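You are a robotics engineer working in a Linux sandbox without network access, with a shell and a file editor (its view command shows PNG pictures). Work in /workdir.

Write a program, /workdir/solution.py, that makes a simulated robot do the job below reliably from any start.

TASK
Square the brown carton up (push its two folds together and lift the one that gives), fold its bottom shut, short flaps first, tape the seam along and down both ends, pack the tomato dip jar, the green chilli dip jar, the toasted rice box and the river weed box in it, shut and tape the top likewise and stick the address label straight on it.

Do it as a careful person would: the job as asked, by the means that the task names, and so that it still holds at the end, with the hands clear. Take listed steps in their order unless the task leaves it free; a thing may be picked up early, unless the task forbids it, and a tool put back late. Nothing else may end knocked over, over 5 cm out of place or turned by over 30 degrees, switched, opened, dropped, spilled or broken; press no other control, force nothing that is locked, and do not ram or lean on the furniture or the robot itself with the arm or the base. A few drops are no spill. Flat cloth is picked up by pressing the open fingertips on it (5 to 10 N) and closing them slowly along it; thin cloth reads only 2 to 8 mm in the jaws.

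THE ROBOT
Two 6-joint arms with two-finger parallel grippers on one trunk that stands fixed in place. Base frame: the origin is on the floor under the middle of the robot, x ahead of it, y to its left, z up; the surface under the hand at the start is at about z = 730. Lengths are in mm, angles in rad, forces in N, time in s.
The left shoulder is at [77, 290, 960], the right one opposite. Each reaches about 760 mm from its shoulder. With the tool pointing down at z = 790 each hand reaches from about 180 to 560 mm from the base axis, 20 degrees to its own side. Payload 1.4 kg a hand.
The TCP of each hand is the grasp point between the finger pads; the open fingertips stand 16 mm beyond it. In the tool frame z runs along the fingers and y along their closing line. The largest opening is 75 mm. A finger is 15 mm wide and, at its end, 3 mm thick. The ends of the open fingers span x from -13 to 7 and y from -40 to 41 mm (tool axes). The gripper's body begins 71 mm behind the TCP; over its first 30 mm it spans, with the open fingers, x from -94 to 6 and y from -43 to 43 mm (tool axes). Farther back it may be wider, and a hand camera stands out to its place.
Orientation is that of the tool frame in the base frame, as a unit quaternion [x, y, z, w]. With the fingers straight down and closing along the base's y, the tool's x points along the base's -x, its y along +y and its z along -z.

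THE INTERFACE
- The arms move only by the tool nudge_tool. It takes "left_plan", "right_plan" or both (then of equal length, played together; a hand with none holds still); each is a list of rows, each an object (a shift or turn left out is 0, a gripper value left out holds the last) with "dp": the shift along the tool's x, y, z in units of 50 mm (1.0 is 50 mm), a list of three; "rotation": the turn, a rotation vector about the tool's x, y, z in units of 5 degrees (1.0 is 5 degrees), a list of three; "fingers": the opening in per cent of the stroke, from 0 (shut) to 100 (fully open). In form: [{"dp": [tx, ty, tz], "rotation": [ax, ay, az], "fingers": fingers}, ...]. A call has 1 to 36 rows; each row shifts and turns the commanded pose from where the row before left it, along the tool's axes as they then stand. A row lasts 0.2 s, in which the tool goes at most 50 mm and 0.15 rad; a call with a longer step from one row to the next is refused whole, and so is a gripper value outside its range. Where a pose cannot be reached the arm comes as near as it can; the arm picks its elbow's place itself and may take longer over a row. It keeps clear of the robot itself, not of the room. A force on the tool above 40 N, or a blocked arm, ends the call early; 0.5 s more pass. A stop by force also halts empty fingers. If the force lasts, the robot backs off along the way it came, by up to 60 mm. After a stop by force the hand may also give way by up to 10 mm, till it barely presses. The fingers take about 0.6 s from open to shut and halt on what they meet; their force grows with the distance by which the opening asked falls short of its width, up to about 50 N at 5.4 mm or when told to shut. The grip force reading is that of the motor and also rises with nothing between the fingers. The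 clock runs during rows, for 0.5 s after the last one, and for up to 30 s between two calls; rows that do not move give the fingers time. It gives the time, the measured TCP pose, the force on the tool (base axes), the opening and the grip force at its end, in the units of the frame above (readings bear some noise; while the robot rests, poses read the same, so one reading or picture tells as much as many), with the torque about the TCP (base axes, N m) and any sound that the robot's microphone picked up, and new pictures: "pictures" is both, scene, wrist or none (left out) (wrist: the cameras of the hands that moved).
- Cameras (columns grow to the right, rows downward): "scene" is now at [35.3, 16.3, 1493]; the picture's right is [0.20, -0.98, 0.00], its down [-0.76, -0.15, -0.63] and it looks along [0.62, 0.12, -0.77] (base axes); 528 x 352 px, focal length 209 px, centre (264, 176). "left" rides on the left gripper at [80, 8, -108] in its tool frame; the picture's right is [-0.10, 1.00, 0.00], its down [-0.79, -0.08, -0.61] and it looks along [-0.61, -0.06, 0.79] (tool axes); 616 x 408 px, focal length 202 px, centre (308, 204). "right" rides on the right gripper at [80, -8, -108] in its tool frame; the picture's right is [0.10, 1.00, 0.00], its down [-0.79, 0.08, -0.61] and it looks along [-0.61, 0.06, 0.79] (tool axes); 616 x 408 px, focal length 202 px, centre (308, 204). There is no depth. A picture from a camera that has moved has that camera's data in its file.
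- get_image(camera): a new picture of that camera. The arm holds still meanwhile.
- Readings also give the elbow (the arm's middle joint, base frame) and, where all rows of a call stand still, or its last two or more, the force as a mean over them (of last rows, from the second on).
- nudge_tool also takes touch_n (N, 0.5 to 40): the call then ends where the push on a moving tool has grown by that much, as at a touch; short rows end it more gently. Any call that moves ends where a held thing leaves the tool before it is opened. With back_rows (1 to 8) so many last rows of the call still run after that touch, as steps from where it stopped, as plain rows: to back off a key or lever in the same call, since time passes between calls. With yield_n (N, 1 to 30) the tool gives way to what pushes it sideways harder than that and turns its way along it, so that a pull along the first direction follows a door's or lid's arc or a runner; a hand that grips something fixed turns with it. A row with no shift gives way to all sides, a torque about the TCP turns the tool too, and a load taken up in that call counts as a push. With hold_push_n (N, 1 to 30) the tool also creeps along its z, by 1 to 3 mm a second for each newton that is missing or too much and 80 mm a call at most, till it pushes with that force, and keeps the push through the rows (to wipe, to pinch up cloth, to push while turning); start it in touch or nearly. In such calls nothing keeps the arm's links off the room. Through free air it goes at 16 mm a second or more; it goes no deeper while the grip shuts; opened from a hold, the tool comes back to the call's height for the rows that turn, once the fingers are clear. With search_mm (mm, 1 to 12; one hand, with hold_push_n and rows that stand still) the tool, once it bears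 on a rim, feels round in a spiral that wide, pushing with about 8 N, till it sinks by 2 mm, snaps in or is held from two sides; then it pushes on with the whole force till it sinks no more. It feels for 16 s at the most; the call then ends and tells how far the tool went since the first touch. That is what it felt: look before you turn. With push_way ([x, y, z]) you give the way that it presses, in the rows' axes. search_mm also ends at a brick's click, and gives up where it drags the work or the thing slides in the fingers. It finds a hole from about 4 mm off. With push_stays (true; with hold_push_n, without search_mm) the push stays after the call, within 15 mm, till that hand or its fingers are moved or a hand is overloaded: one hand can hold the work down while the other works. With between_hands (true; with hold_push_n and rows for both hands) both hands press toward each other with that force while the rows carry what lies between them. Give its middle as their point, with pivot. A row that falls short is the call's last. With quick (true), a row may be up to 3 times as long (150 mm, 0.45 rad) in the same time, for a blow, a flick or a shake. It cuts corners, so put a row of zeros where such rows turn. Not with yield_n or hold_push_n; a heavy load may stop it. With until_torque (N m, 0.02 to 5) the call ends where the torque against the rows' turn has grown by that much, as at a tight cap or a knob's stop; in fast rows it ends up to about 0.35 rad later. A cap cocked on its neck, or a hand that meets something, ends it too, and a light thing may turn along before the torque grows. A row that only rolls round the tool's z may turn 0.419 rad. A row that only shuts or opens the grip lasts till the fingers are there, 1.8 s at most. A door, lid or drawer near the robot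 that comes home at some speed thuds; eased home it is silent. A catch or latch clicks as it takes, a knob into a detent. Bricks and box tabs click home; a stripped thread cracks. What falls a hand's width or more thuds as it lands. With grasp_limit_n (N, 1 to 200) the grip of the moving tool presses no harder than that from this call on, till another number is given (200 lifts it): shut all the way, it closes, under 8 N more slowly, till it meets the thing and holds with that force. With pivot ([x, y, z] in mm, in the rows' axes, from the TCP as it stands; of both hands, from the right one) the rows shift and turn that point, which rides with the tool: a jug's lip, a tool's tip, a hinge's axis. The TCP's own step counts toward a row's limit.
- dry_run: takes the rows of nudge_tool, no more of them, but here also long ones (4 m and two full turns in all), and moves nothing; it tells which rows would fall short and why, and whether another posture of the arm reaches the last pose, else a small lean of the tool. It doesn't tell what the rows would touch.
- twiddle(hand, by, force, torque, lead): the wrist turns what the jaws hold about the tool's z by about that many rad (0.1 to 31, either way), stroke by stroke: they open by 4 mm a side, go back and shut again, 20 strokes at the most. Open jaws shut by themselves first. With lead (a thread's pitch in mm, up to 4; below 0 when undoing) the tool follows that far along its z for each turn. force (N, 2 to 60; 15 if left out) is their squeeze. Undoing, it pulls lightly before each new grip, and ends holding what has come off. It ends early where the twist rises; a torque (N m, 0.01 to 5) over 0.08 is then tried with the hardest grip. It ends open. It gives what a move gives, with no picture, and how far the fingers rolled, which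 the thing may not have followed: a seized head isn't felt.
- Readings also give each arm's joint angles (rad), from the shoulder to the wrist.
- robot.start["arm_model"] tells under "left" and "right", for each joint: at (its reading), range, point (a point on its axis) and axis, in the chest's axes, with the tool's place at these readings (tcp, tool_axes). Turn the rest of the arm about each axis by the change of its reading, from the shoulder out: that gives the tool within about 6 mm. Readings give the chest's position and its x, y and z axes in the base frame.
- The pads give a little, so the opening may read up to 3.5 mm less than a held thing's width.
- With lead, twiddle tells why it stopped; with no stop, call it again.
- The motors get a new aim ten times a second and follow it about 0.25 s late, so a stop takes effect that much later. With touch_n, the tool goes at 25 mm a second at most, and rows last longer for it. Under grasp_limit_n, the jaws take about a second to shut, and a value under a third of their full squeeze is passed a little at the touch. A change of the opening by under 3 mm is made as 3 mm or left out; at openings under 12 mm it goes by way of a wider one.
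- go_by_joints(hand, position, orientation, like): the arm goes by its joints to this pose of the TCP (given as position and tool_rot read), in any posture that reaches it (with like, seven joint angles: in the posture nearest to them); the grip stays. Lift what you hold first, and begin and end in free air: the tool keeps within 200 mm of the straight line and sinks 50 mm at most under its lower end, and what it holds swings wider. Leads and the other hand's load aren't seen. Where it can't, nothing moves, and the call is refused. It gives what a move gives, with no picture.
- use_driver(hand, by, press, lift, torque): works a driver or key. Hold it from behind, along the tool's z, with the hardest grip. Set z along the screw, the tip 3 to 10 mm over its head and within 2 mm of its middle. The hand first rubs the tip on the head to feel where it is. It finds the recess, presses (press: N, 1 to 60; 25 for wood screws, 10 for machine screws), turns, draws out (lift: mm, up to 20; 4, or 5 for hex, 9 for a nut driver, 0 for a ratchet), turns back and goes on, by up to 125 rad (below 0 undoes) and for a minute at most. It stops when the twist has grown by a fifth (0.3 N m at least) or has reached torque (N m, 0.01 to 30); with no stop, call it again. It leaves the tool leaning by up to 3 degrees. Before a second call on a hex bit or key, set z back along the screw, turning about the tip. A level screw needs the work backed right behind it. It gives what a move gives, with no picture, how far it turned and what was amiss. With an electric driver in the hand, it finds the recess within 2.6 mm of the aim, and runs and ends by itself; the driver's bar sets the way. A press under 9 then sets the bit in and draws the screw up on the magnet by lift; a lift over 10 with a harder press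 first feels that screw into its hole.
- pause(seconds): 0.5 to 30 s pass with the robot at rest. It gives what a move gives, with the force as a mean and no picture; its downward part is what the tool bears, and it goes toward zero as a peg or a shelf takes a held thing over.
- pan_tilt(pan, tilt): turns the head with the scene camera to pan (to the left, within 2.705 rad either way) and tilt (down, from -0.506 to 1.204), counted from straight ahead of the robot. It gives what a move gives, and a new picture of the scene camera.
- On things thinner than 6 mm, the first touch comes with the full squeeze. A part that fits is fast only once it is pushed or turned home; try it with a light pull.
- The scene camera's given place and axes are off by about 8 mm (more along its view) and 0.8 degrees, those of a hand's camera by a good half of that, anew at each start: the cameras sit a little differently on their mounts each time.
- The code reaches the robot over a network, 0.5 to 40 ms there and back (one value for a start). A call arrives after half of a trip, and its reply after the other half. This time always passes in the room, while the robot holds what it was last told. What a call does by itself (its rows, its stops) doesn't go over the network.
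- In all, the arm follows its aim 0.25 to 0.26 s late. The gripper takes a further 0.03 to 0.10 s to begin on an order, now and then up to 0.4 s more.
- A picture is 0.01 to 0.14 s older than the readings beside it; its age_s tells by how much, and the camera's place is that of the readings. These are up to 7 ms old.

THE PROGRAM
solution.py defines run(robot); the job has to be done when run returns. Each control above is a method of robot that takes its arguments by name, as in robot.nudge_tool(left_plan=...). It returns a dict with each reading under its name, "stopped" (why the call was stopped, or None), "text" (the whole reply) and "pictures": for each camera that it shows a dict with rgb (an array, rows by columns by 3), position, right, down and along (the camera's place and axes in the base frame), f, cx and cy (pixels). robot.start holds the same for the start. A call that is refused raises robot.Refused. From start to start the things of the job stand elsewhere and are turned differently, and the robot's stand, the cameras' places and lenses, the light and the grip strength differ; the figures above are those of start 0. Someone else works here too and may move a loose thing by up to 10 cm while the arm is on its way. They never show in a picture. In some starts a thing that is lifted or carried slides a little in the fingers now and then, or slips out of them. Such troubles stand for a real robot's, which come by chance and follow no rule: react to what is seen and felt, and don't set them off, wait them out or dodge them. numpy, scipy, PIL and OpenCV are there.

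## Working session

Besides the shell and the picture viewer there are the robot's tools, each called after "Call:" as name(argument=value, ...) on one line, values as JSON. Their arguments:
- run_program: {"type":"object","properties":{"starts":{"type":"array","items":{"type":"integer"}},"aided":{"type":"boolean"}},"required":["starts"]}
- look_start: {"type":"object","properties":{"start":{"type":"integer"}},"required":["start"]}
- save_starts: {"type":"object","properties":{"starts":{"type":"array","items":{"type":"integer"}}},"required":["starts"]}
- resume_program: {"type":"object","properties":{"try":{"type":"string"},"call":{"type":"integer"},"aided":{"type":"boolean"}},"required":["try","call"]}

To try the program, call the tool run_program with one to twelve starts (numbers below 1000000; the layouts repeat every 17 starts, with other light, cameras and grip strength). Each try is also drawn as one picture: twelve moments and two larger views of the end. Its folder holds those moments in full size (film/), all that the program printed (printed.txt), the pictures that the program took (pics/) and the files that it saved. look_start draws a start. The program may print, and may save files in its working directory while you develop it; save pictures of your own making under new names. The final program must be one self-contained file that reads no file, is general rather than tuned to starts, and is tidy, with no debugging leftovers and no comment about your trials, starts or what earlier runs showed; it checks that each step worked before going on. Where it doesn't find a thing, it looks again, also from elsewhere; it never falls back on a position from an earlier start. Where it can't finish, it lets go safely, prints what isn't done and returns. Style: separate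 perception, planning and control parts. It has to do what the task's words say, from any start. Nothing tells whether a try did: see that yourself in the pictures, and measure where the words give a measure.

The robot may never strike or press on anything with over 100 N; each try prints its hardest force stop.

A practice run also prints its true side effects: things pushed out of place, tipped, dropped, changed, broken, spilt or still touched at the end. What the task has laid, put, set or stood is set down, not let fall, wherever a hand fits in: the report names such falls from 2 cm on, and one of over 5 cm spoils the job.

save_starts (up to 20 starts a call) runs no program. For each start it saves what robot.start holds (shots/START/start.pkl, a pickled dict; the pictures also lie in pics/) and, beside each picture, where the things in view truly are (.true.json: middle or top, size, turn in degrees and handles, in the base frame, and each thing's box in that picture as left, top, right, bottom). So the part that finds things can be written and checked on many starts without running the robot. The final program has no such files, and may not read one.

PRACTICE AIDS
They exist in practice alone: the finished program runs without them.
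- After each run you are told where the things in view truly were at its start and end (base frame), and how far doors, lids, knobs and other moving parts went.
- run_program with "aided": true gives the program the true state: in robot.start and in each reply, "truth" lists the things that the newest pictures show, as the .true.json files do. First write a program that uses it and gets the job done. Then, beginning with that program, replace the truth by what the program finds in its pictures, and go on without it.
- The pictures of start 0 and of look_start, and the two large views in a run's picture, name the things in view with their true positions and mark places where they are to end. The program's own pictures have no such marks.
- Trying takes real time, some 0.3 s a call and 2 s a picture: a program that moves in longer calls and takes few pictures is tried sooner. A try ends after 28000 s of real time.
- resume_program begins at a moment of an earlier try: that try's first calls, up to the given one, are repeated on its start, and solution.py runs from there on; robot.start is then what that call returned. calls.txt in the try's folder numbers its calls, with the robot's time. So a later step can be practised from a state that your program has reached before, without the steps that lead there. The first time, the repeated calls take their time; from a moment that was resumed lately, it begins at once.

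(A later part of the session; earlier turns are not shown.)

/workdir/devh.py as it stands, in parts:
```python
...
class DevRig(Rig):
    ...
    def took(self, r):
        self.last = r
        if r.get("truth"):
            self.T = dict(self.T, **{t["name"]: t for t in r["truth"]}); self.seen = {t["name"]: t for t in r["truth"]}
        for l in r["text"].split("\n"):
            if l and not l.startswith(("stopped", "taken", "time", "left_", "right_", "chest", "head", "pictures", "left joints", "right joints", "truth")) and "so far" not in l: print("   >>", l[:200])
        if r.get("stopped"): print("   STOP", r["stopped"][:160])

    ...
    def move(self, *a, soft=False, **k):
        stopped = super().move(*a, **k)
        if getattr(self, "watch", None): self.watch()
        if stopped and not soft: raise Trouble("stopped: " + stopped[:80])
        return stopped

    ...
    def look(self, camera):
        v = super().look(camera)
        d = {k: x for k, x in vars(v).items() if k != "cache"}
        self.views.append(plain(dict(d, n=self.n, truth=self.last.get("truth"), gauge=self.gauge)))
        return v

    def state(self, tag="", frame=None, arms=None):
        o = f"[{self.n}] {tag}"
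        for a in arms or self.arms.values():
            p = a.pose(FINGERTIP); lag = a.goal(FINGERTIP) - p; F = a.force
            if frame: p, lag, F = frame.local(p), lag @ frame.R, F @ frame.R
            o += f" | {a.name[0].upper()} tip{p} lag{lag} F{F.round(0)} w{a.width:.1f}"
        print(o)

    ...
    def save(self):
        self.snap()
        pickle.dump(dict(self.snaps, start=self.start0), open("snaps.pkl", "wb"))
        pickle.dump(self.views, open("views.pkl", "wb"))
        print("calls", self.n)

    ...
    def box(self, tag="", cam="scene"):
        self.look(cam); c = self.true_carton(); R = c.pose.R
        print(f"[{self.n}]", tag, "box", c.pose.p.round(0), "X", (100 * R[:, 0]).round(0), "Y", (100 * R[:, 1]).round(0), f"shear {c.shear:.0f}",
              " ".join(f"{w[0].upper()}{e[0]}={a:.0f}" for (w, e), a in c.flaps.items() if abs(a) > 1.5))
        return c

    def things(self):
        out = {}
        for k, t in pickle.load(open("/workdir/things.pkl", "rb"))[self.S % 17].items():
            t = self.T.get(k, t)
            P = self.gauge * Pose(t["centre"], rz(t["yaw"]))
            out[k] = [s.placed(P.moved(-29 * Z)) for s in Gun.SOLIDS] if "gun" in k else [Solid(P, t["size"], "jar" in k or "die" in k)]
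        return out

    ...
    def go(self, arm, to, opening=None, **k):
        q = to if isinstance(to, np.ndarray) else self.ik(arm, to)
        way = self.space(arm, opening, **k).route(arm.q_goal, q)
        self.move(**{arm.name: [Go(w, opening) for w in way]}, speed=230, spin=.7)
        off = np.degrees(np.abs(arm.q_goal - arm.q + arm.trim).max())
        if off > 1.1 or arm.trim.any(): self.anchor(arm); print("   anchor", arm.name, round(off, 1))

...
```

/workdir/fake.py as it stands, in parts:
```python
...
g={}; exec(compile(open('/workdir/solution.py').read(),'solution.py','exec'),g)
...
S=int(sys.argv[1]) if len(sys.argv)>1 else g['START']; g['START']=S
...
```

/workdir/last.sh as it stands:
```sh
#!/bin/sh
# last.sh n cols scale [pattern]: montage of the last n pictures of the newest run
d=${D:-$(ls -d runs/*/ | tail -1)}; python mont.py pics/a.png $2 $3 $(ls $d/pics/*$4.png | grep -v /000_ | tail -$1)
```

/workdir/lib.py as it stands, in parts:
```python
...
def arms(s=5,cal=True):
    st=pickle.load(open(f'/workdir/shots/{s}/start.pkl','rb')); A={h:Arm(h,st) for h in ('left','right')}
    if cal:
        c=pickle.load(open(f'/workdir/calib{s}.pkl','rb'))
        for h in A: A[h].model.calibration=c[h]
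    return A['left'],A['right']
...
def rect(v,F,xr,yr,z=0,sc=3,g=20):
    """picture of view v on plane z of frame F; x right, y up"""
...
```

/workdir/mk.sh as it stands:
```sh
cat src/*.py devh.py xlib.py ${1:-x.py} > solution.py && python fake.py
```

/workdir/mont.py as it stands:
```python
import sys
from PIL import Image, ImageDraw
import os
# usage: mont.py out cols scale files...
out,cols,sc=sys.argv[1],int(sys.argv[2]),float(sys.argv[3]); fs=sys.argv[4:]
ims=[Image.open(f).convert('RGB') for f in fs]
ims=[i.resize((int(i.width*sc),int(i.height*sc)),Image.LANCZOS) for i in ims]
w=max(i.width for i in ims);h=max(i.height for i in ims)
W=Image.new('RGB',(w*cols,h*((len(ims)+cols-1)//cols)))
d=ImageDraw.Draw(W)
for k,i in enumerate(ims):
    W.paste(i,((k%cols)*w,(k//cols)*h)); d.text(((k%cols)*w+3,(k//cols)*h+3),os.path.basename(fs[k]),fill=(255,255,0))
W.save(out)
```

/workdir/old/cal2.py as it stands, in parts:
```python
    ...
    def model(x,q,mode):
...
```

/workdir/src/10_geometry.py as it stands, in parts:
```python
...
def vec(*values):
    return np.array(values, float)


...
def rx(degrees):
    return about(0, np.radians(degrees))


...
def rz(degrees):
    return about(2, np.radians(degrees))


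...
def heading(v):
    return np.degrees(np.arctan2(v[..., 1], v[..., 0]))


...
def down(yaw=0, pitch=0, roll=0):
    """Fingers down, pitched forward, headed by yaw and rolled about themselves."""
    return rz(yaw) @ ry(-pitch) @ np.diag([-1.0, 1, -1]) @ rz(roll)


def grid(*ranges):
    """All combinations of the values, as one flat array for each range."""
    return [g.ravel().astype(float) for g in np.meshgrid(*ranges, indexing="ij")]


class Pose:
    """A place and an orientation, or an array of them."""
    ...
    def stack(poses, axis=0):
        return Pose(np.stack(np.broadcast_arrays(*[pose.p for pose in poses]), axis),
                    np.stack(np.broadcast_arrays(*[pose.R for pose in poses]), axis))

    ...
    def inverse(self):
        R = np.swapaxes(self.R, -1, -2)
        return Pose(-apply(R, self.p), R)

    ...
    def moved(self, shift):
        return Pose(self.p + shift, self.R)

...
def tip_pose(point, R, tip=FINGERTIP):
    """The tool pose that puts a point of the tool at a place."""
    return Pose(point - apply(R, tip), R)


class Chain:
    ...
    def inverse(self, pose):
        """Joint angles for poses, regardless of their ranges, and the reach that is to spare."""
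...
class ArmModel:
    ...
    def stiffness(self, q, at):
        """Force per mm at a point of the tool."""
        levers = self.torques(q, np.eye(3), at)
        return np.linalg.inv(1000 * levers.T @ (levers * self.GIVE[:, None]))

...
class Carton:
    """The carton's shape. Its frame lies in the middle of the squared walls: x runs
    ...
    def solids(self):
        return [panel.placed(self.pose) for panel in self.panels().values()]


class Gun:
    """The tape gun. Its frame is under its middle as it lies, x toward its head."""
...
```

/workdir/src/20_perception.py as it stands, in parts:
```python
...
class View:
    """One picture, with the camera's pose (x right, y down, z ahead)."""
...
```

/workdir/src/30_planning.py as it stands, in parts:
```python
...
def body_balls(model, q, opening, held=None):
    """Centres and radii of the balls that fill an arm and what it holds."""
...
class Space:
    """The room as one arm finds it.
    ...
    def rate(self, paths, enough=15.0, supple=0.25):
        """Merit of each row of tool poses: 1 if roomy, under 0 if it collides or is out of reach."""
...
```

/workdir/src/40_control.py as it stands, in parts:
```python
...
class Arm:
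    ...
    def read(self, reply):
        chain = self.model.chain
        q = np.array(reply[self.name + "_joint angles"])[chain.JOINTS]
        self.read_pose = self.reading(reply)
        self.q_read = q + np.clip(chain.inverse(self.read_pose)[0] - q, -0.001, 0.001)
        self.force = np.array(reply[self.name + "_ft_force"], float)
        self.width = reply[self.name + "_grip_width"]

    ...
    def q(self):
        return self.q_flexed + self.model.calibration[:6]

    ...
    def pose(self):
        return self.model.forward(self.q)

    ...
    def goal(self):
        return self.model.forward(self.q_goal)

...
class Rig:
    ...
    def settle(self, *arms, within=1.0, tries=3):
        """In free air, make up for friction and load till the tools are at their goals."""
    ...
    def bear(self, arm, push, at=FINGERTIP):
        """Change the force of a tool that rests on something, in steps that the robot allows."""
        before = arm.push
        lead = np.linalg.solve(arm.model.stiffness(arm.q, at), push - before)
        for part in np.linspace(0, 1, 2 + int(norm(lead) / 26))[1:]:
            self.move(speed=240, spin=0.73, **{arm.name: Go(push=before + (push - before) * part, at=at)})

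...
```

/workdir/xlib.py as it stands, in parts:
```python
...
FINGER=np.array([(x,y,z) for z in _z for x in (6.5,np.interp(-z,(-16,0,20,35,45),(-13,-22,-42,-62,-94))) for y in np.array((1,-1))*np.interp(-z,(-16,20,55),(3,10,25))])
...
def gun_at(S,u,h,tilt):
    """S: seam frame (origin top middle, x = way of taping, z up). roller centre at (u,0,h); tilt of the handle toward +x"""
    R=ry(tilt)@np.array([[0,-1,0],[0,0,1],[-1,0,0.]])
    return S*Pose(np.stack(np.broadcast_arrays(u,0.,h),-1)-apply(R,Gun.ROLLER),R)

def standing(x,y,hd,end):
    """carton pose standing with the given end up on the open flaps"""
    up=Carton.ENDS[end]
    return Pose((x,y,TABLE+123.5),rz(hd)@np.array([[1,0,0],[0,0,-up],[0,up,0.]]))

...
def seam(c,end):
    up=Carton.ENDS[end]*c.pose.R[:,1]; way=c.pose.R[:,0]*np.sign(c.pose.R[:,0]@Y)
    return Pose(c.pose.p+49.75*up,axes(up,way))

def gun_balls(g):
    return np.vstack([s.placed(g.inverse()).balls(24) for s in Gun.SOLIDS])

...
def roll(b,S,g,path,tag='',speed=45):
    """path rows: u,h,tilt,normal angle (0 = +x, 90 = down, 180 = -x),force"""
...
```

```bash
cd /workdir && ./last.sh 6 3 .7 left
```

```text
(no output)
```

View /workdir/pics/a.png

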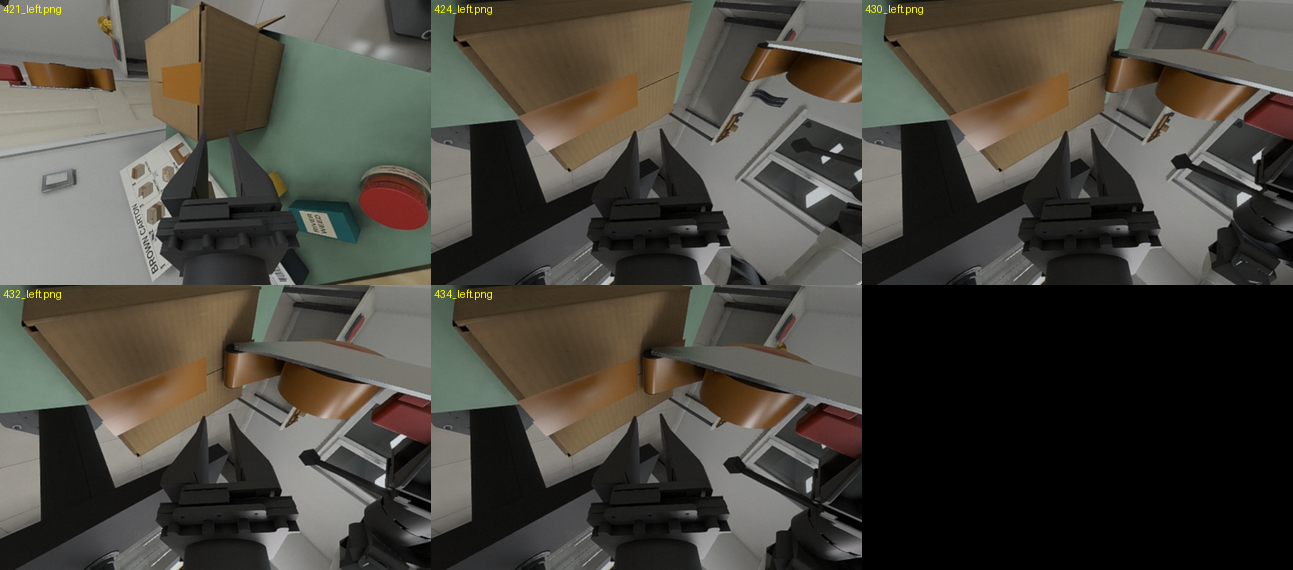

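```bash
cd /workdir && cat > x.py <<'E'
RESUME=('055_start5',375)
def main(b):
    L,R=b.left,b.right
    c=b.box(); g=b.mem['g']; S=seam(c,'bottom').moved(-3.5*Z); b.mem['drag']=0; at=g.inverse()(Gun.ROLLER)
    roll(b,S,g,[(-30,12,-10,90,0),(-30,30,-10,90,0)]); b.look('left')
    roll(b,S,g,[(-30,60,10,90,0)]); b.look('left')
    roll(b,S,g,[(-30,120,10,90,0)]); b.look('left')
    b.go(R,gun_at(S,-220,60,-10)*g,carton=c,skip=('gun',)); b.look('left')
    b.go(R,gun_at(S,-160,-50,-20)*g,carton=c,skip=('gun',)); b.look('right')
E
./mk.sh
```

```text
ok
calls 388
```

Call:
resume_program(try="055_start5", call=375, aided=true)

```text
start 5: the program ran to its end; ended at 447 s after 12 calls; force stops 0; side effects: ct gun is still touched; picture: runs/056_start5/film.png
truly, at the start (base frame, mm): brown carton middle [442.0, -131.0, 732.0], turned -83.0 degrees; tomato dip jar middle [474.0, 133.0, 763.0], turned -75.0 degrees; brown carton inside top [400.0, -136.0, 808.0], turned -83.0 degrees; green chilli dip jar middle [381.0, 132.0, 763.0], turned -157.0 degrees; toasted rice box middle [627.0, 25.0, 750.0], turned 73.0 degrees; river weed box middle [582.0, 121.0, 747.0], turned -123.0 degrees; address label middle [736.0, 132.0, 805.0], turned -97.0 degrees; brown carton left bottom flap middle [356.0, -112.0, 738.0], turned to 0.0 degrees (shut 90.0, open 0.0); brown carton front bottom flap middle [356.0, -142.0, 732.0], turned to 0.0 degrees (shut 90.0, open 0.0); brown carton left wall middle [438.0, -101.0, 738.0], turned to 2.0 degrees (shut 90.0, open 0.0); brown carton back bottom flap middle [376.0, -291.0, 741.0], turned to 0.0 degrees (shut 90.0, open 0.0); black die middle [516.0, 440.0, 742.0], turned -90.0 degrees; brass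 die middle [516.0, 360.0, 742.0], turned -90.0 degrees; brown carton back wall middle [461.0, -280.0, 741.0], turned to 178.0 degrees (shut 90.0, open 0.0); brown carton left top flap middle [520.0, -91.0, 738.0], turned to 0.0 degrees (shut 90.0, open 0.0); brown carton front top flap middle [528.0, -120.0, 732.0], turned to 0.0 degrees (shut 90.0, open 0.0)
truly, at the end (base frame, mm): brown carton middle [403.0, -205.0, 850.0], turned -70.0 degrees; tomato dip jar middle [474.0, 133.0, 763.0], turned -75.0 degrees; brown carton inside top [474.0, -178.0, 894.0], turned -70.0 degrees; green chilli dip jar middle [381.0, 132.0, 763.0], turned -157.0 degrees; toasted rice box middle [627.0, 25.0, 750.0], turned 73.0 degrees; river weed box middle [582.0, 121.0, 747.0], turned -123.0 degrees; address label middle [736.0, 132.0, 805.0], turned -97.0 degrees; brown carton front bottom flap middle [438.0, -192.0, 899.0], turned to 89.8 degrees (shut 90.0, open 0.0); brown carton left bottom flap middle [450.0, -115.0, 896.0], turned to 89.7 degrees (shut 90.0, open 0.0); brown carton back bottom flap middle [511.0, -167.0, 901.0], turned to 89.6 degrees (shut 90.0, open 0.0); red tape gun middle [564.0, -419.0, 969.0], turned 103.0 degrees; brown carton left wall middle [438.0, -79.0, 852.0], turned to 89.2 degrees (shut 90.0, open 0.0); brown carton back wall middle [548.0, -153.0, 854.0], turned to 90.8 degrees (shut 90.0, open 0.0); brown carton left top flap middle [440.0, -78.0, 770.0], turned to -0.4 degrees (shut 90.0, open 0.0); brown carton front top flap middle [389.0, -210.0, 767.0], turned to -27.0 degrees (shut 90.0, open 0.0); brown carton back top flap middle [549.0, -152.0, 768.0], turned to 0.7 degrees (shut 90.0, open 0.0)
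truly, parts that move: brown carton left bottom flap turns from 90 (shut) to 0 (open) degrees: 0 at the start, 0 to 89.7 on the way, 89.7 at the end; brown carton front bottom flap turns from 90 (shut) to 0 (open) degrees: 0 at the start, 0 to 89.8 on the way, 89.8 at the end; brown carton left wall turns from 90 (shut) to 0 (open) degrees: 2 at the start, 2 to 89.2 on the way, 89.2 at the end; brown carton back bottom flap turns from 90 (shut) to 0 (open) degrees: 0 at the start, 0 to 89.6 on the way, 89.6 at the end; brown carton back wall turns from 90 (shut) to 0 (open) degrees: 178 at the start, 90.8 to 178 on the way, 90.8 at the end; brown carton left top flap turns from 90 (shut) to 0 (open) degrees: 0 at the start, -0.4 to 0 on the way, -0.4 at the end; brown carton front top flap turns from 90 (shut) to 0 (open) degrees: 0 at the start, -27 to 0 on the way, -27 at the end; brown carton back top flap turns from 90 (shut) to 0 (open) degrees: 0.7 at the start, 0.7 to 0.7 on the way, 0.7 at the end
[376]  box [ 470. -180.  852.] X [ 36. -93.  -0.] Y [   2.    1. -100.] shear 89 Fb=90 Ft=-27 Rb=90 Bb=90 Lb=90
[377]  (-30, 30, -10) roller [-31.8  -0.4  31.6] tilt -10 yaw -0 roll -0 drag 0.1
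   STOP stopped in row 10 (right hand): the arm was blocked; the commanded pose is now the measured one
[379]  (-30, 60, 10) roller [-22.6  31.   33.4] tilt 8 yaw -0 roll 6 drag 0.1
   >> heard: snap
[381]  (-30, 120, 10) roller [-33.6 -23.3 160.5] tilt 12 yaw 1 roll -8 drag 0.3
   anchor right 10.9
calls 387
```

```bash
cd /workdir && ./last.sh 5 3 .7 ; cat runs/056_start5/printed.txt
```

```text
[376]  box [ 470. -180.  852.] X [ 36. -93.  -0.] Y [   2.    1. -100.] shear 89 Fb=90 Ft=-27 Rb=90 Bb=90 Lb=90
[377]  (-30, 30, -10) roller [-31.8  -0.4  31.6] tilt -10 yaw -0 roll -0 drag 0.1
   STOP stopped in row 10 (right hand): the arm was blocked; the commanded pose is now the measured one
[379]  (-30, 60, 10) roller [-22.6  31.   33.4] tilt 8 yaw -0 roll 6 drag 0.1
   >> heard: snap
[381]  (-30, 120, 10) roller [-33.6 -23.3 160.5] tilt 12 yaw 1 roll -8 drag 0.3
   anchor right 10.9
calls 387
```

View /workdir/pics/a.png

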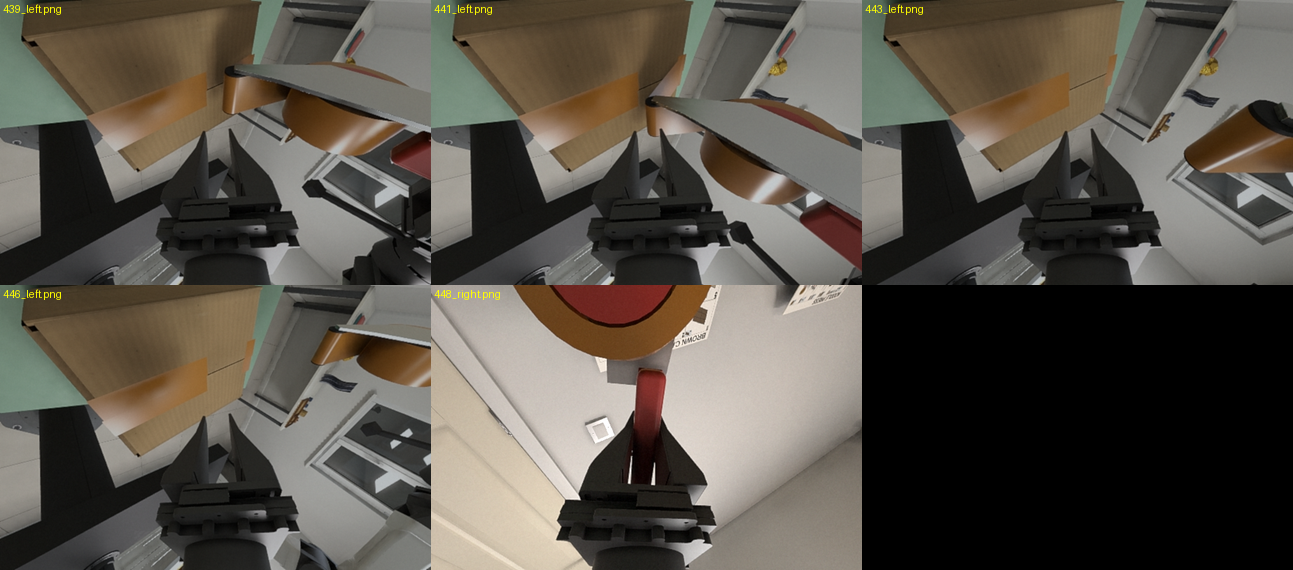

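```bash
cd /workdir
cat > /tmp/a.py <<'E'
exec(open('/workdir/lib.py').read()+open('/workdir/xlib.py').read())
L,R=arms(5,False)
u,v,p,s,r=grid((30,60),(-60,),range(20,91,14),range(25,86,12),range(-120,121,24))
for top in (903,829):
  res=[]
  for x in (470,500,530,560):
   for y in (-200,-160,-120):
    for hd in (-65,-58,-51,-44):
     c=Carton(Pose((x,y,top-49.75),standing(0,0,hd,'bottom').R)); c.flaps={k:90 for k in c.flaps}; S=seam(c,'bottom')
     gp=[gun_at(S,95,12,52),gun_at(S,120,0,56),gun_at(S,120,-50,56),gun_at(S,122,-50,28),gun_at(S,-120,-50,-8),gun_at(S,-105,12,-8),gun_at(S,0,12,10)]
     best=max(((min(R.model.inverse(Pose.stack(gp)*g)[1]),gx,pt,g) for gx,pt in ((-70,-12),(-85,0),(-95,-25),(-110,-38)) for g in [Pose((gx,-16,27),down(180,pt))]),key=lambda t:t[0])
     g=best[3]; q,m=R.model.inverse(Pose.stack(gp)*g)
     if m.min()<.12: continue
     at=S(np.stack([u,v,0*u],-1)); Rm=down(heading(at-L.model.chain.base)+15,p)@rx(s)@rz(r)
     low=np.argmin((Rm@FINGER[:4].T)[:,2],-1); P=tip_pose(at,Rm,FINGER[low])
     balls=[body_balls(R.model,q[i],22,gun_balls(g)) for i in range(4)]
     sp=Space(L.model,0,[],c.solids(),(np.vstack([x[0] for x in balls]),np.concatenate([x[1] for x in balls])),None,14)
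     ml=sp.rate(Pose.stack([P,P.moved(30*Z)],1),enough=25,supple=.3)
     res.append((min(m.min()/.3,ml.max()),x,y,hd,best[1:3],m.min().round(2),int(m.argmin()),ml[u==30].max().round(2),ml[u==60].max().round(2)))
  print(top)
  for t in sorted(res,reverse=True)[:9]: print('  ',*t[1:])
E
time python /tmp/a.py
```

```text
903
   530 -120 -44 (-70, -12) 0.2 2 0.51 0.6
   500 -120 -44 (-70, -12) 0.16 2 0.59 0.69
   470 -160 -51 (-95, -25) 0.29 5 0.36 0.51
   500 -160 -51 (-70, -12) 0.19 2 0.39 0.51
   560 -120 -44 (-85, 0) 0.15 2 0.48 0.51
   470 -200 -51 (-95, -25) 0.14 5 0.49 0.59
   470 -120 -44 (-70, -12) 0.13 2 0.69 0.69
   530 -160 -51 (-70, -12) 0.24 2 0.31 0.41
   560 -200 -51 (-70, -12) 0.15 2 0.25 0.38
829
   470 -120 -44 (-95, -25) 0.27 3 0.69 0.76
   500 -120 -44 (-95, -25) 0.32 3 0.6 0.69
   470 -160 -51 (-95, -25) 0.28 3 0.48 0.65
   470 -120 -51 (-95, -25) 0.41 3 0.38 0.59
   560 -120 -44 (-70, -12) 0.18 2 0.51 0.6
   470 -200 -51 (-95, -25) 0.16 3 0.59 0.69
   500 -160 -44 (-95, -25) 0.16 2 0.69 0.69
   500 -160 -51 (-95, -25) 0.33 3 0.24 0.51
   500 -200 -51 (-95, -25) 0.2 2 0.4 0.51
real	0m24.975s
user	0m18.237s
sys	0m6.849s
```

```bash
cd /workdir && cat > x.py <<'E'
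RESUME=('056_start5',387)
def main(b):
    L,R=b.left,b.right
    c=b.box(); g=b.mem['g']; S=seam(c,'bottom').moved(-1.5*Z)
    b.go(R,gun_at(S,-280,60,-10)*g,carton=c,skip=('gun',))
    t=vec(7,0,16)
    def at(yaw,d=vec(0,0,0)): return tip_pose(S.p+d,down(-48+yaw,42),t)
    b.go(L,at(0,25*Z),75,carton=c,skip=('gun',)); b.settle(L); b.move(left=at(0),speed=40); b.bear(L,-8*Z,t); b.state('press',arms=[L]); b.box()
    for d in (15,30,45):
        b.move(left=at(0,vec(-.3,.95,0)*d),speed=40); print('   F',L.model.stiffness(L.q,t)@(L.goal(t)-L.pose(t)),'tip',L.pose(t)-S.p)
    b.box(); d=vec(-.3,.95,0)*45
    for yaw in (15,30,-10,-40):
        b.move(left=at(yaw,d),speed=40); print('   yaw',heading(L.pose.R[:,1])-90+48); c=b.box(); print('      carton',heading(c.pose.R[:,0]))
    b.bear(L,0*Z); b.move(left=L.goal.moved(40*Z))
E
./mk.sh
```

```text
ok
calls 413
```

Call:
resume_program(try="056_start5", call=387, aided=true)

```text
start 5: the program ran to its end; ended at 471 s after 29 calls; force stops 0; side effects: ct gun is still touched; picture: runs/057_start5/film.png
truly, at the start (base frame, mm): brown carton middle [442.0, -131.0, 732.0], turned -83.0 degrees; tomato dip jar middle [474.0, 133.0, 763.0], turned -75.0 degrees; brown carton inside top [400.0, -136.0, 808.0], turned -83.0 degrees; green chilli dip jar middle [381.0, 132.0, 763.0], turned -157.0 degrees; toasted rice box middle [627.0, 25.0, 750.0], turned 73.0 degrees; river weed box middle [582.0, 121.0, 747.0], turned -123.0 degrees; address label middle [736.0, 132.0, 805.0], turned -97.0 degrees; brown carton left bottom flap middle [356.0, -112.0, 738.0], turned to 0.0 degrees (shut 90.0, open 0.0); brown carton front bottom flap middle [356.0, -142.0, 732.0], turned to 0.0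 degrees (shut 90.0, open 0.0); brown carton left wall middle [438.0, -101.0, 738.0], turned to 2.0 degrees (shut 90.0, open 0.0); brown carton back bottom flap middle [376.0, -291.0, 741.0], turned to 0.0 degrees (shut 90.0, open 0.0); black die middle [516.0, 440.0, 742.0], turned -90.0 degrees; brass die middle [516.0, 360.0, 742.0], turned -90.0 degrees; brown carton back wall middle [461.0, -280.0, 741.0], turned to 178.0 degrees (shut 90.0, open 0.0); brown carton left top flap middle [520.0, -91.0, 738.0], turned to 0.0 degrees (shut 90.0, open 0.0); brown carton front top flap middle [528.0, -120.0, 732.0], turned to 0.0 degrees (shut 90.0, open 0.0)
truly, at the end (base frame, mm): brown carton middle [393.0, -167.0, 850.0], turned -75.0 degrees; tomato dip jar middle [474.0, 133.0, 763.0], turned -75.0 degrees; brown carton inside top [466.0, -147.0, 894.0], turned -75.0 degrees; green chilli dip jar middle [381.0, 132.0, 763.0], turned -157.0 degrees; toasted rice box middle [627.0, 25.0, 750.0], turned 73.0 degrees; river weed box middle [582.0, 121.0, 747.0], turned -123.0 degrees; brown carton back bottom flap middle [504.0, -139.0, 901.0], turned to 89.7 degrees (shut 90.0, open 0.0); brown carton front bottom flap middle [429.0, -157.0, 899.0], turned to 89.7 degrees (shut 90.0, open 0.0); brown carton left bottom flap middle [448.0, -82.0, 896.0], turned to 89.7 degrees (shut 90.0, open 0.0); red tape gun middle [595.0, -512.0, 1100.0], turned 93.0 degrees; brown carton back wall middle [542.0, -128.0, 854.0], turned to 90.8 degrees (shut 90.0, open 0.0); brown carton left wall middle [439.0, -45.0, 852.0], turned to 89.2 degrees (shut 90.0, open 0.0); brown carton left top flap middle [441.0, -44.0, 770.0], turned to -0.1 degrees (shut 90.0, open 0.0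); brown carton back top flap middle [543.0, -128.0, 768.0], turned to 1.3 degrees (shut 90.0, open 0.0); brown carton front top flap middle [379.0, -171.0, 767.0], turned to -27.0 degrees (shut 90.0, open 0.0); light switch rocker middle [984.0, -500.0, 1193.0], turned to 7.0 degrees (shut -7.0, open 7.0)
truly, parts that move: brown carton left bottom flap turns from 90 (shut) to 0 (open) degrees: 0 at the start, 0 to 89.7 on the way, 89.7 at the end; brown carton front bottom flap turns from 90 (shut) to 0 (open) degrees: 0 at the start, 0 to 89.8 on the way, 89.7 at the end; brown carton left wall turns from 90 (shut) to 0 (open) degrees: 2 at the start, 2 to 89.2 on the way, 89.2 at the end; brown carton back bottom flap turns from 90 (shut) to 0 (open) degrees: 0 at the start, 0 to 89.7 on the way, 89.7 at the end; brown carton back wall turns from 90 (shut) to 0 (open) degrees: 178 at the start, 90.8 to 178 on the way, 90.8 at the end; brown carton left top flap turns from 90 (shut) to 0 (open) degrees: 0 at the start, -0.4 to 2.6 on the way, -0.1 at the end; brown carton front top flap turns from 90 (shut) to 0 (open) degrees: 0 at the start, -27 to 0 on the way, -27 at the end; brown carton back top flap turns from 90 (shut) to 0 (open) degrees: 0.7 at the start, -1.2 to 1.7 on the way, 1.3 at the end
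[388]  box [ 470. -180.  852.] X [ 36. -93.  -0.] Y [   2.    1. -100.] shear 89 Fb=90 Ft=-27 Rb=90 Bb=90 Lb=90
   anchor left 4.7
[399] press | L tip[ 475.4 -184.6  910.7] lag[-2.6  0.1 -6. ] F[-2.  3.  9.] w74.8
[400]  box [ 471. -181.  852.] X [ 35. -94.   0.] Y [   2.    1. -100.] shear 89 Fb=90 Ft=-27 Rb=90 Bb=90 Lb=90
   F [-1.9  2.6  1. ] tip [2.2 2.1 6.4]
   F [-2.2  3.4  1.5] tip [-3.3 13.2  5.9]
   F [-2.   3.2  1.4] tip [-8.7 27.6  6. ]
[404]  box [ 460. -153.  852.] X [ 34. -94.  -0.] Y [   2.    1. -100.] shear 89 Fb=90 Ft=-27 Rb=90 Bb=90 Lb=90 Lt=2
   yaw 14.001967344147857
[406]  box [ 456. -141.  852.] X [ 36. -93.   0.] Y [   3.    1. -100.] shear 89 Fb=90 Ft=-27 Rb=90 Bb=90 Lb=90 Lt=3
      carton -68.99285580039998
   yaw 29.615302373940963
[408]  box [ 451. -136.  852.] X [ 40. -91.   0.] Y [   3.    1. -100.] shear 89 Fb=90 Ft=-27 Rb=90 Bb=90 Lb=90 Lt=2
      carton -66.1485319582082
   yaw -8.17344179964725
[410]  box [ 455. -133.  852.] X [ 28. -96.  -0.] Y [   3.    1. -100.] shear 89 Fb=90 Ft=-27 Rb=90 Bb=90 Bt=2 Lb=90
      carton -73.53021366543022
   yaw -39.18939198921491
[412]  box [ 458. -141.  852.] X [ 28. -96.   0.] Y [   3.    1. -100.] shear 89 Fb=90 Ft=-27 Rb=90 Bb=90 Bt=2 Lb=90
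      carton -73.9476403180377
calls 416
```

```bash
cd /workdir
cat > /tmp/a.py <<'E'
exec(open('/workdir/lib.py').read())
import json
T=pickle.load(open('/workdir/things.pkl','rb'))
ims=[]
for s in range(17):
    st=pickle.load(open(f'/workdir/shots/{s}/start.pkl','rb')); v=View('scene',st['pictures']['scene'])
    im=rect(v,Pose((0,0,730),rz(-90)),(-330,700),(130,960),0,.27,0); ims.append(im)
    for x in (300,500,700):
        cv2.line(im,(0,int((960-x)*.27)),(5,int((960-x)*.27)),(0,0,255),2)
    for (x,y) in ((480,-160),(60,300),(60,-300)): cv2.circle(im,(int((330-y)*.27),int((960-x)*.27)),2,(255,0,0),-1)
    cv2.putText(im,str(s),(2,im.shape[0]-4),0,.5,(0,255,255),2)
ims+=[0*ims[0]]*3
cv2.imwrite('/workdir/pics/a.png',np.vstack([np.hstack(ims[i:i+5]) for i in range(0,20,5)]))
print(T[0].keys())
E
python /tmp/a.py
```

```text
dict_keys(['tomato dip jar', 'green chilli dip jar', 'toasted rice box', 'river weed box', 'address label', 'copper die', 'brass die'])
```

View /workdir/pics/a.png

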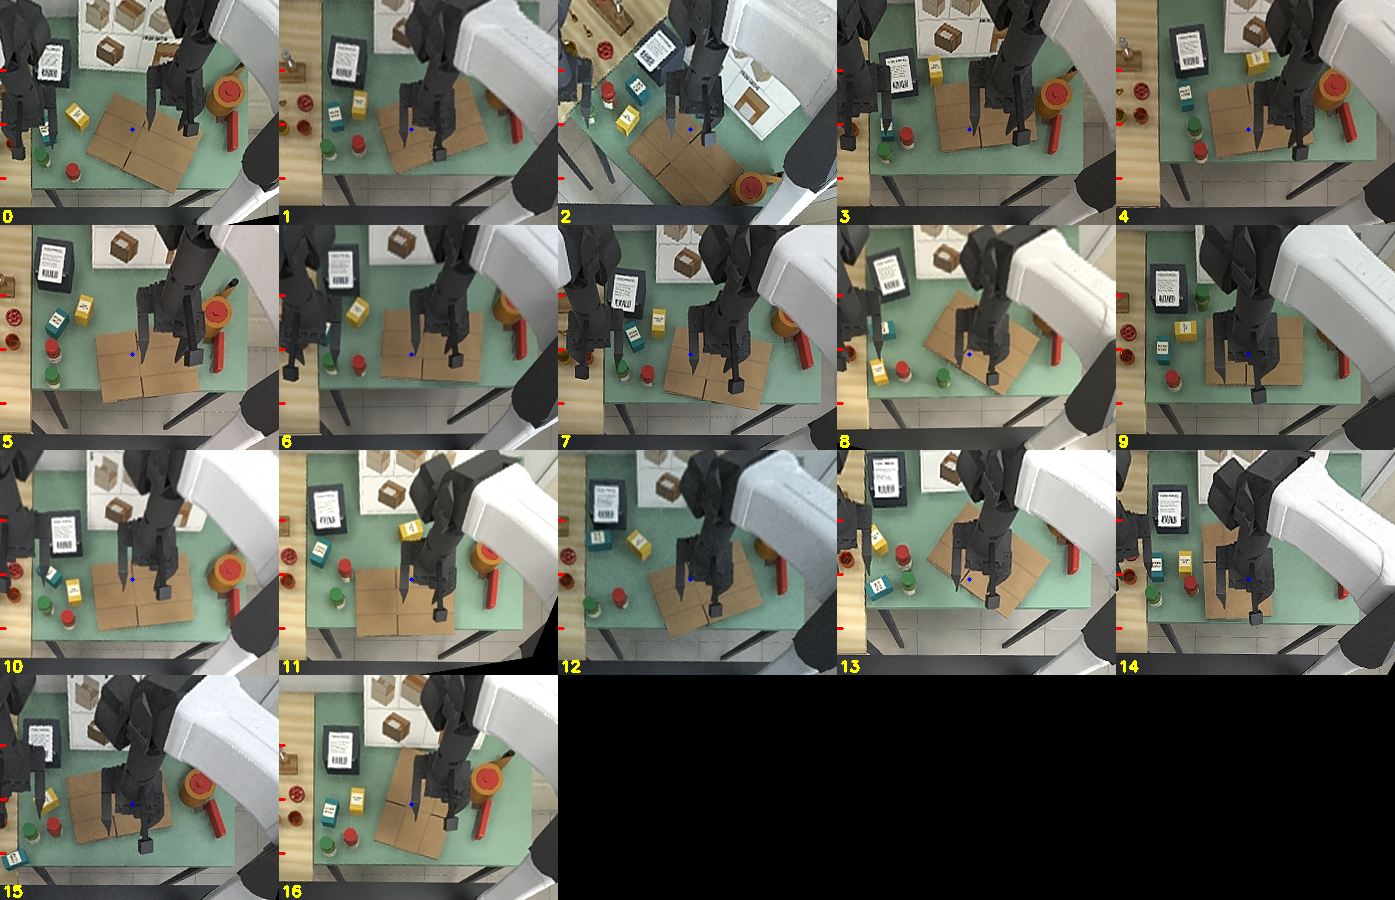

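```bash
cd /workdir && ls old; grep -l "squar\|fold" old/* 2>/dev/null | head; cat runs/019_start5/calls.txt | wc -l; ls runs/019_start5 runs/029_start5 | head -30; sed -n '/^def main/,$p' runs/019_start5/solution.py 2>/dev/null | head -70
```

```text
cal2.py
dev.py
kin.py
src_v1
stiff.py
x1.py
old/cal2.py
52
runs/019_start5:
calls.txt
film
film.png
pics
printed.txt
snaps.pkl
solution.py
views.pkl

runs/029_start5:
calls.txt
film
film.png
pics
printed.txt
snaps.pkl
solution.py
views.pkl
def main(b):
    L,R=b.left,b.right; C,RL,RR=[b.mem[k] for k in('C','RL','RR')]
    tl=lambda x,z: tip_pose(C((x,0,z)),RL); tr=lambda x,z,r=RR: tip_pose(C((x,0,z)),r)
    ex=C.R[:,0]
    b.move(right=Go(tr(90,135),push=-1*ex-3*Z),speed=40); b.state('press',C); b.peek()
    b.move(right=Go(tr(90,115),push=-3*Z),speed=40); b.state('press',C); b.peek()
    b.move(left=[Go(tl(-140,15),push=0*Z),tl(-190,100),tl(-240,220)]); b.peek()
    for z in (80,50,20):
        b.move(right=Go(tr(90,z)),speed=60); b.state(f'{z}',C); b.peek()
    b.move(right=Go(tr(100,190),push=0*Z),speed=30); b.peek(); b.call('pause',seconds=5); b.peek(); b.call('pause',seconds=25); b.peek()
```

```bash
cd /workdir && cat > /tmp/a.py <<'E'
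exec(open('/workdir/lib.py').read())
import json
for s in (0,5):
    for f in sorted(glob.glob(f'/workdir/shots/{s}/pics/*scene*.true.json')):
        d=json.load(open(f)); d=d if isinstance(d,list) else d.get('things',d)
        for t in d:
            if not t['name'].startswith('brown carton') and 'die' not in t['name']: print(s,{k:v for k,v in t.items() if k!='box'})
E
python /tmp/a.py | cut -c1-260; python - <<'E'
from PIL import Image
a=Image.open('/workdir/runs/051_start5/pics/439_scene.png').crop((130,0,450,220)).resize((960,660),Image.BICUBIC); a.save('/workdir/pics/a.png')
E
```

```text
0 {'name': 'tomato dip jar', 'centre': [304.0, 63.0, 763.0], 'size': [52.0, 52.0, 66.0], 'yaw': -94.0, 'tilt': 0, 'foot_top_z': [730.0, 796.0]}
0 {'name': 'green chilli dip jar', 'centre': [357.0, 173.0, 763.0], 'size': [52.0, 52.0, 66.0], 'yaw': 62.0, 'tilt': 0, 'foot_top_z': [730.0, 796.0]}
0 {'name': 'toasted rice box', 'centre': [507.0, 48.0, 750.0], 'size': [45.0, 75.0, 40.0], 'yaw': -45.0, 'tilt': 0, 'foot_top_z': [730.0, 770.0]}
0 {'name': 'river weed box', 'centre': [459.0, 160.0, 747.0], 'size': [45.0, 85.0, 35.0], 'yaw': -69.0, 'tilt': 0, 'foot_top_z': [730.0, 765.0]}
0 {'name': 'address label', 'centre': [656.0, 137.0, 805.0], 'size': [76.0, 114.0, 0.0], 'yaw': -94.0, 'tilt': 0, 'foot_top_z': [804.0, 806.0]}
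5 {'name': 'tomato dip jar', 'centre': [474.0, 133.0, 763.0], 'size': [52.0, 52.0, 66.0], 'yaw': -75.0, 'tilt': 0, 'foot_top_z': [730.0, 796.0]}
5 {'name': 'green chilli dip jar', 'centre': [381.0, 132.0, 763.0], 'size': [52.0, 52.0, 66.0], 'yaw': -157.0, 'tilt': 0, 'foot_top_z': [730.0, 796.0]}
5 {'name': 'toasted rice box', 'centre': [627.0, 25.0, 750.0], 'size': [45.0, 75.0, 40.0], 'yaw': 73.0, 'tilt': 0, 'foot_top_z': [730.0, 770.0]}
5 {'name': 'river weed box', 'centre': [582.0, 121.0, 747.0], 'size': [45.0, 85.0, 35.0], 'yaw': -123.0, 'tilt': 0, 'foot_top_z': [730.0, 765.0]}
5 {'name': 'address label', 'centre': [736.0, 132.0, 805.0], 'size': [76.0, 114.0, 0.0], 'yaw': -97.0, 'tilt': 0, 'foot_top_z': [804.0, 806.0]}
```

View /workdir/pics/a.png

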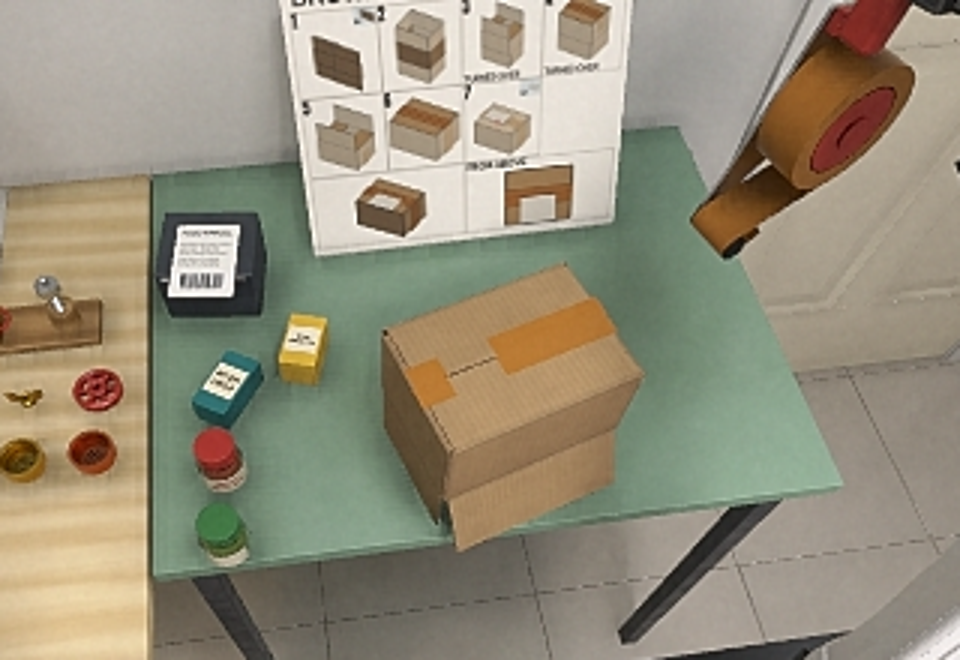

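```bash
cd /workdir && for r in 014 015 016 017 018 029; do echo "#### $r $(wc -l < runs/${r}_start5/calls.txt)"; sed -n '/^RESUME=(/p;/^def main/,$p' runs/${r}_start5/solution.py | cut -c1-220; done; tail -n 14 runs/016_start5/printed.txt | cut -c1-200
```

```text
#### 014 17
def main(b):
    C=b.load_calibration(); L,R=b.left,b.right
    RL=C.R@level(vec(.57,.1,-.8),-Y); RR=C.R@level(vec(-.57,.15,-.8),-Y)
    tl=lambda x,z: tip_pose(C((x,0,z)),RL); tr=lambda x,z: tip_pose(C((x,0,z)),RR)
    b.move(left=Go(b.ik(L,tl(-120,80)),0),right=Go(b.ik(R,tr(270,80)),0))
    b.move(left=tl(-120,14),right=tr(270,14)); b.settle(L,R); b.state('above',C)
    b.look('left');b.look('right');b.peek()
    for z in (6,0,-6):
        b.move(left=tl(-120,z),right=tr(270,z),speed=30); b.state(f'z{z}',C)
    zl=C.local(L.pose(FINGERTIP))[2]; zr=C.local(R.pose(FINGERTIP))[2]
    b.move(left=tl(-120,zl),right=tr(270,zr+5.5),speed=30); b.settle(R,within=.5); b.state('level',C)
    b.move(left=tl(-100,zl),right=tr(250,zr+5.5),speed=30); b.state('in',C)
    b.look('left');b.look('right');b.peek()
#### 015 14
def main(b):
    C=b.load_calibration(); L,R=b.left,b.right
    RL=C.R@level(vec(.37,0,-.93),-Y); RR=C.R@level(vec(-.37,0,-.93),-Y); RV=C.R@axes(-Z,-Y)
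    tl=lambda x,z: tip_pose(C((x,0,z)),RL); tr=lambda x,z,r=RR: tip_pose(C((x,0,z)),r)
    b.move(left=Go(b.ik(L,tl(-160,80)),0),right=Go(b.ik(R,tr(265,80,RV)),0))
    b.move(right=[tr(265,5,RV),tr(222,5,RV),tr(235,10,RV)],speed=60); b.state('shifted',C)
    C=C*Pose((-33,0,0))
    b.move(left=tl(-118,10),right=tr(268,10)); b.settle(L,R); b.state('above',C)
    b.move(left=tl(-118,-6),right=tr(268,-6),speed=30); b.state(f'z',C)
    zl=C.local(L.pose(FINGERTIP))[2]; zr=C.local(R.pose(FINGERTIP))[2]
    b.move(left=tl(-118,zl+.5),right=tr(268,zr+7.5),speed=30); b.settle(R,within=.5); b.state('level',C)
    b.move(left=tl(-101,zl+.5),right=tr(251,zr+7.5),speed=30); b.state('in',C)
    b.look('right');b.peek(); b.mem.update(C=C,RL=RL,RR=RR)
#### 016 32
RESUME=('015_start5',14)
def main(b):
    L,R=b.left,b.right; C,RL,RR=[b.mem[k] for k in('C','RL','RR')]
    tl=lambda x,z: tip_pose(C((x,0,z)),RL); tr=lambda x,z,r=RR: tip_pose(C((x,0,z)),r)
    ex=C.R[:,0]
    for F,z in ((3,7),(6,10),(9,20),(12,25),(15,25),(18,25),(22,25),(26,25)):
        b.move(left=Go(tl(-103,-1.5),push=F*ex-.5*Z),right=Go(tr(255,z),push=-F*ex+.5*Z),speed=60); b.state(f'F{F}',C); b.peek()
        if max(np.linalg.norm(a.lag) for a in (L,R))>20: break
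    b.look('left');b.look('right')
#### 017 40
RESUME=('016_start5',22)
def main(b):
    L,R=b.left,b.right; C,RL,RR=[b.mem[k] for k in('C','RL','RR')]
    tl=lambda x,z: tip_pose(C((x,0,z)),RL); tr=lambda x,z,r=RR: tip_pose(C((x,0,z)),r)
    ex=C.R[:,0]
    arc=lambda t,d=0: tr(106+d+150*np.cos(np.radians(t)),.5+150*np.sin(np.radians(t)))
    for F,ts in ((6,(14,20)),(3,(30,40)),(2,(50,60)),(1.5,(70,80)),(1,(90,)),(1,(100,))):
        b.move(left=[Go(tl(-103,-1.5),push=F*ex-.5*Z) for t in ts],right=[Go(arc(t),push=-F*ex) for t in ts],speed=80); b.state(f'F{F} {ts[-1]}',C); b.peek()
    b.look('left');b.look('right')
    b.move(right=Go(arc(100,60),push=0*Z),left=Go(tl(-103,-1.5),push=0*Z),speed=30); b.peek(); b.call('pause',seconds=5); b.peek()
#### 018 47
RESUME=('017_start5',32)
def main(b):
    L,R=b.left,b.right; C,RL,RR=[b.mem[k] for k in('C','RL','RR')]
    tl=lambda x,z: tip_pose(C((x,0,z)),RL); tr=lambda x,z,r=RR: tip_pose(C((x,0,z)),r)
    ex=C.R[:,0]
    arc=lambda t,d=0,h=0: tr(106+d+150*np.cos(np.radians(t)),.5+h+150*np.sin(np.radians(t)))
    b.move(right=Go(arc(92),push=-2*ex-5*Z)); b.state('press',C); b.peek()
    b.move(left=[Go(tl(-112,0),push=0*Z),tl(-170,100),tl(-220,220)]); b.peek()
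    b.look('right')
    for t in (105,120,135):
        b.move(right=Go(arc(t),push=-1*ex-5*Z),speed=60); b.state(f'{t}',C); b.peek()
    b.move(right=Go(arc(135,0,90),push=0*Z),speed=40); b.peek(); b.call('pause',seconds=5); b.peek()
#### 029 78
RESUME=('019_start5',52)
def main(b):
    L,R=b.left,b.right
    c=b.box()
    b.go(R,Pose((250,-480,950),down()),carton=c)
    u,a,f,bend=grid(np.linspace(-40,40,5),range(-70,71,10),(0,180),(-20,-28,-35))
    H=Pose(np.stack([u,53+0*u,0*u],-1),rz(a)@axes(-Y,X)@rz(f))
    G0=c.flap('back','bottom')*H; Gb=c.flap('back','bottom',bend)*H
    goal=Pose((460,-190,TABLE+123),rz(0)@rx(-90))
    Pin=c.pose*Pose(G0.p,Gb.R); Pb=c.pose*Gb
    m=b.space(L,70,carton=c).rate(Pose.stack([Pin.backed(55),Pin.backed(25),Pin],1),enough=8)
    m=np.minimum(m,b.space(L,26).rate(Pose.stack([Pb,Pb.moved(40*Z)]+[(goal*G0).moved(40*Z),(goal*G0).backed(60),goal*G0],1)))
    i=int(np.argmax(m+bend/100-np.abs(u)/300-np.abs(a)/500)); print(u[i],a[i],f[i],bend[i],m[i]); H=H[i]; Pin=Pin[i]; Pb=Pb[i]; bend=bend[i]
    b.go(L,Pin.backed(55),70,carton=c); b.settle(L); b.state('pre')
    b.move(left=Pin,speed=80); b.box('at')
    b.move(left=Go(Pb.moved(8*Z),30),speed=60)
    b.grip(L,0); b.state('grip'); b.box('gripped')
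    way=[]
    for t in np.linspace(0,1,7)[1:]:
        P=c.pose.towards(goal,t); low=min(P(vec(x,123,z))[2] for x in (-105,105) for z in (-78,78))
        way.append(P.moved((TABLE+min(35,t*120)-low)*Z)*c.flap('back','bottom',bend*max(0,1-3*t))*H)
    b.move(left=way[:2]); b.box('1/3'); b.move(left=way[2:4]); b.box('2/3'); b.move(left=way[4:]); b.box('above'); b.state()
    G=c.flap('back','bottom')*H
    b.move(left=goal*G,speed=50); b.settle(L); b.box('down'); b.state()
    b.grip(L,30); b.box('open'); b.move(left=(goal*G).backed(70),speed=80); b.box('off')
[21] F12 | L tip[-108.     0.1   -3.4] lag[ 5.  -0.1  1.9] F[-15.  -2.  -1.] w0.0 | R tip[256.3   0.1  28.7] lag[-1.3 -0.1 -3.7] F[13.  0.  0.] w0.0
   C[ 434. -102.  732.] yaw-83.0 tilt0 Bb=0 Bt=0 Bw=169 Fb=-0 Ft=0 Lb=0 Lt=0 Lw=11 Rb=-0 
[23] F15 | L tip[-109.2   -1.    -4.1] lag[6.2 1.  2.6] F[-14.   1.   2.] w0.0 | R tip[257.    0.6  32.4] lag[-2.  -0.6 -7.4] F[14. -1.  2.] w0.0
   C[ 434. -102.  732.] yaw-83.0 tilt0 Bb=0 Bt=0 Bw=167 Fb=-0 Ft=0 Lb=0 Lt=0 Lw=13 Rb=-0 
[25] F18 | L tip[-111.2   -1.7   -5.4] lag[8.2 1.7 3.9] F[-19.  -0.   1.] w0.0 | R tip[256.9   1.   36.1] lag[ -1.9  -1.  -11.1] F[18. -2.  1.] w0.0
   C[ 433. -102.  732.] yaw-83.0 tilt0 Bb=0 Bt=0 Bw=166 Fb=0 Ft=0 Lb=0 Lt=0 Lw=14 Rb=-0 
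   >> stops so far: 1
   STOP stopped in row 3 (left hand): the arm was blocked (hand on something outside); the commanded pose is now the measured one
[27] F22 | L tip[-102.8    1.    -1.5] lag[0. 0. 0.] F[-4. -0.  5.] w0.0 | R tip[258.1   3.   38. ] lag[0. 0. 0.] F[-0. -0.  1.] w0.0
   C[ 434. -103.  732.] yaw-83.0 tilt0 Bb=0 Bt=0 Bw=178 Fb=-0 Ft=-0 Lb=0 Lt=0 Lw=2 
   >> stops so far: 1
[29] F26 | L tip[ 46.5  -1.3 115.3] lag[-149.5    1.3 -116.8] F[ 1.  1. -1.] w0.0 | R tip[ 97.5 -27.1 100.2] lag[157.5  27.1 -75.2] F[0. 0. 1.] w0.0
   C[ 439. -131.  732.] yaw-84.0 tilt0 Bb=0 Bt=0 Bw=178 Fb=-0 Ft=-0 Lb=0 Lt=0 Lw=2 
calls 32
```

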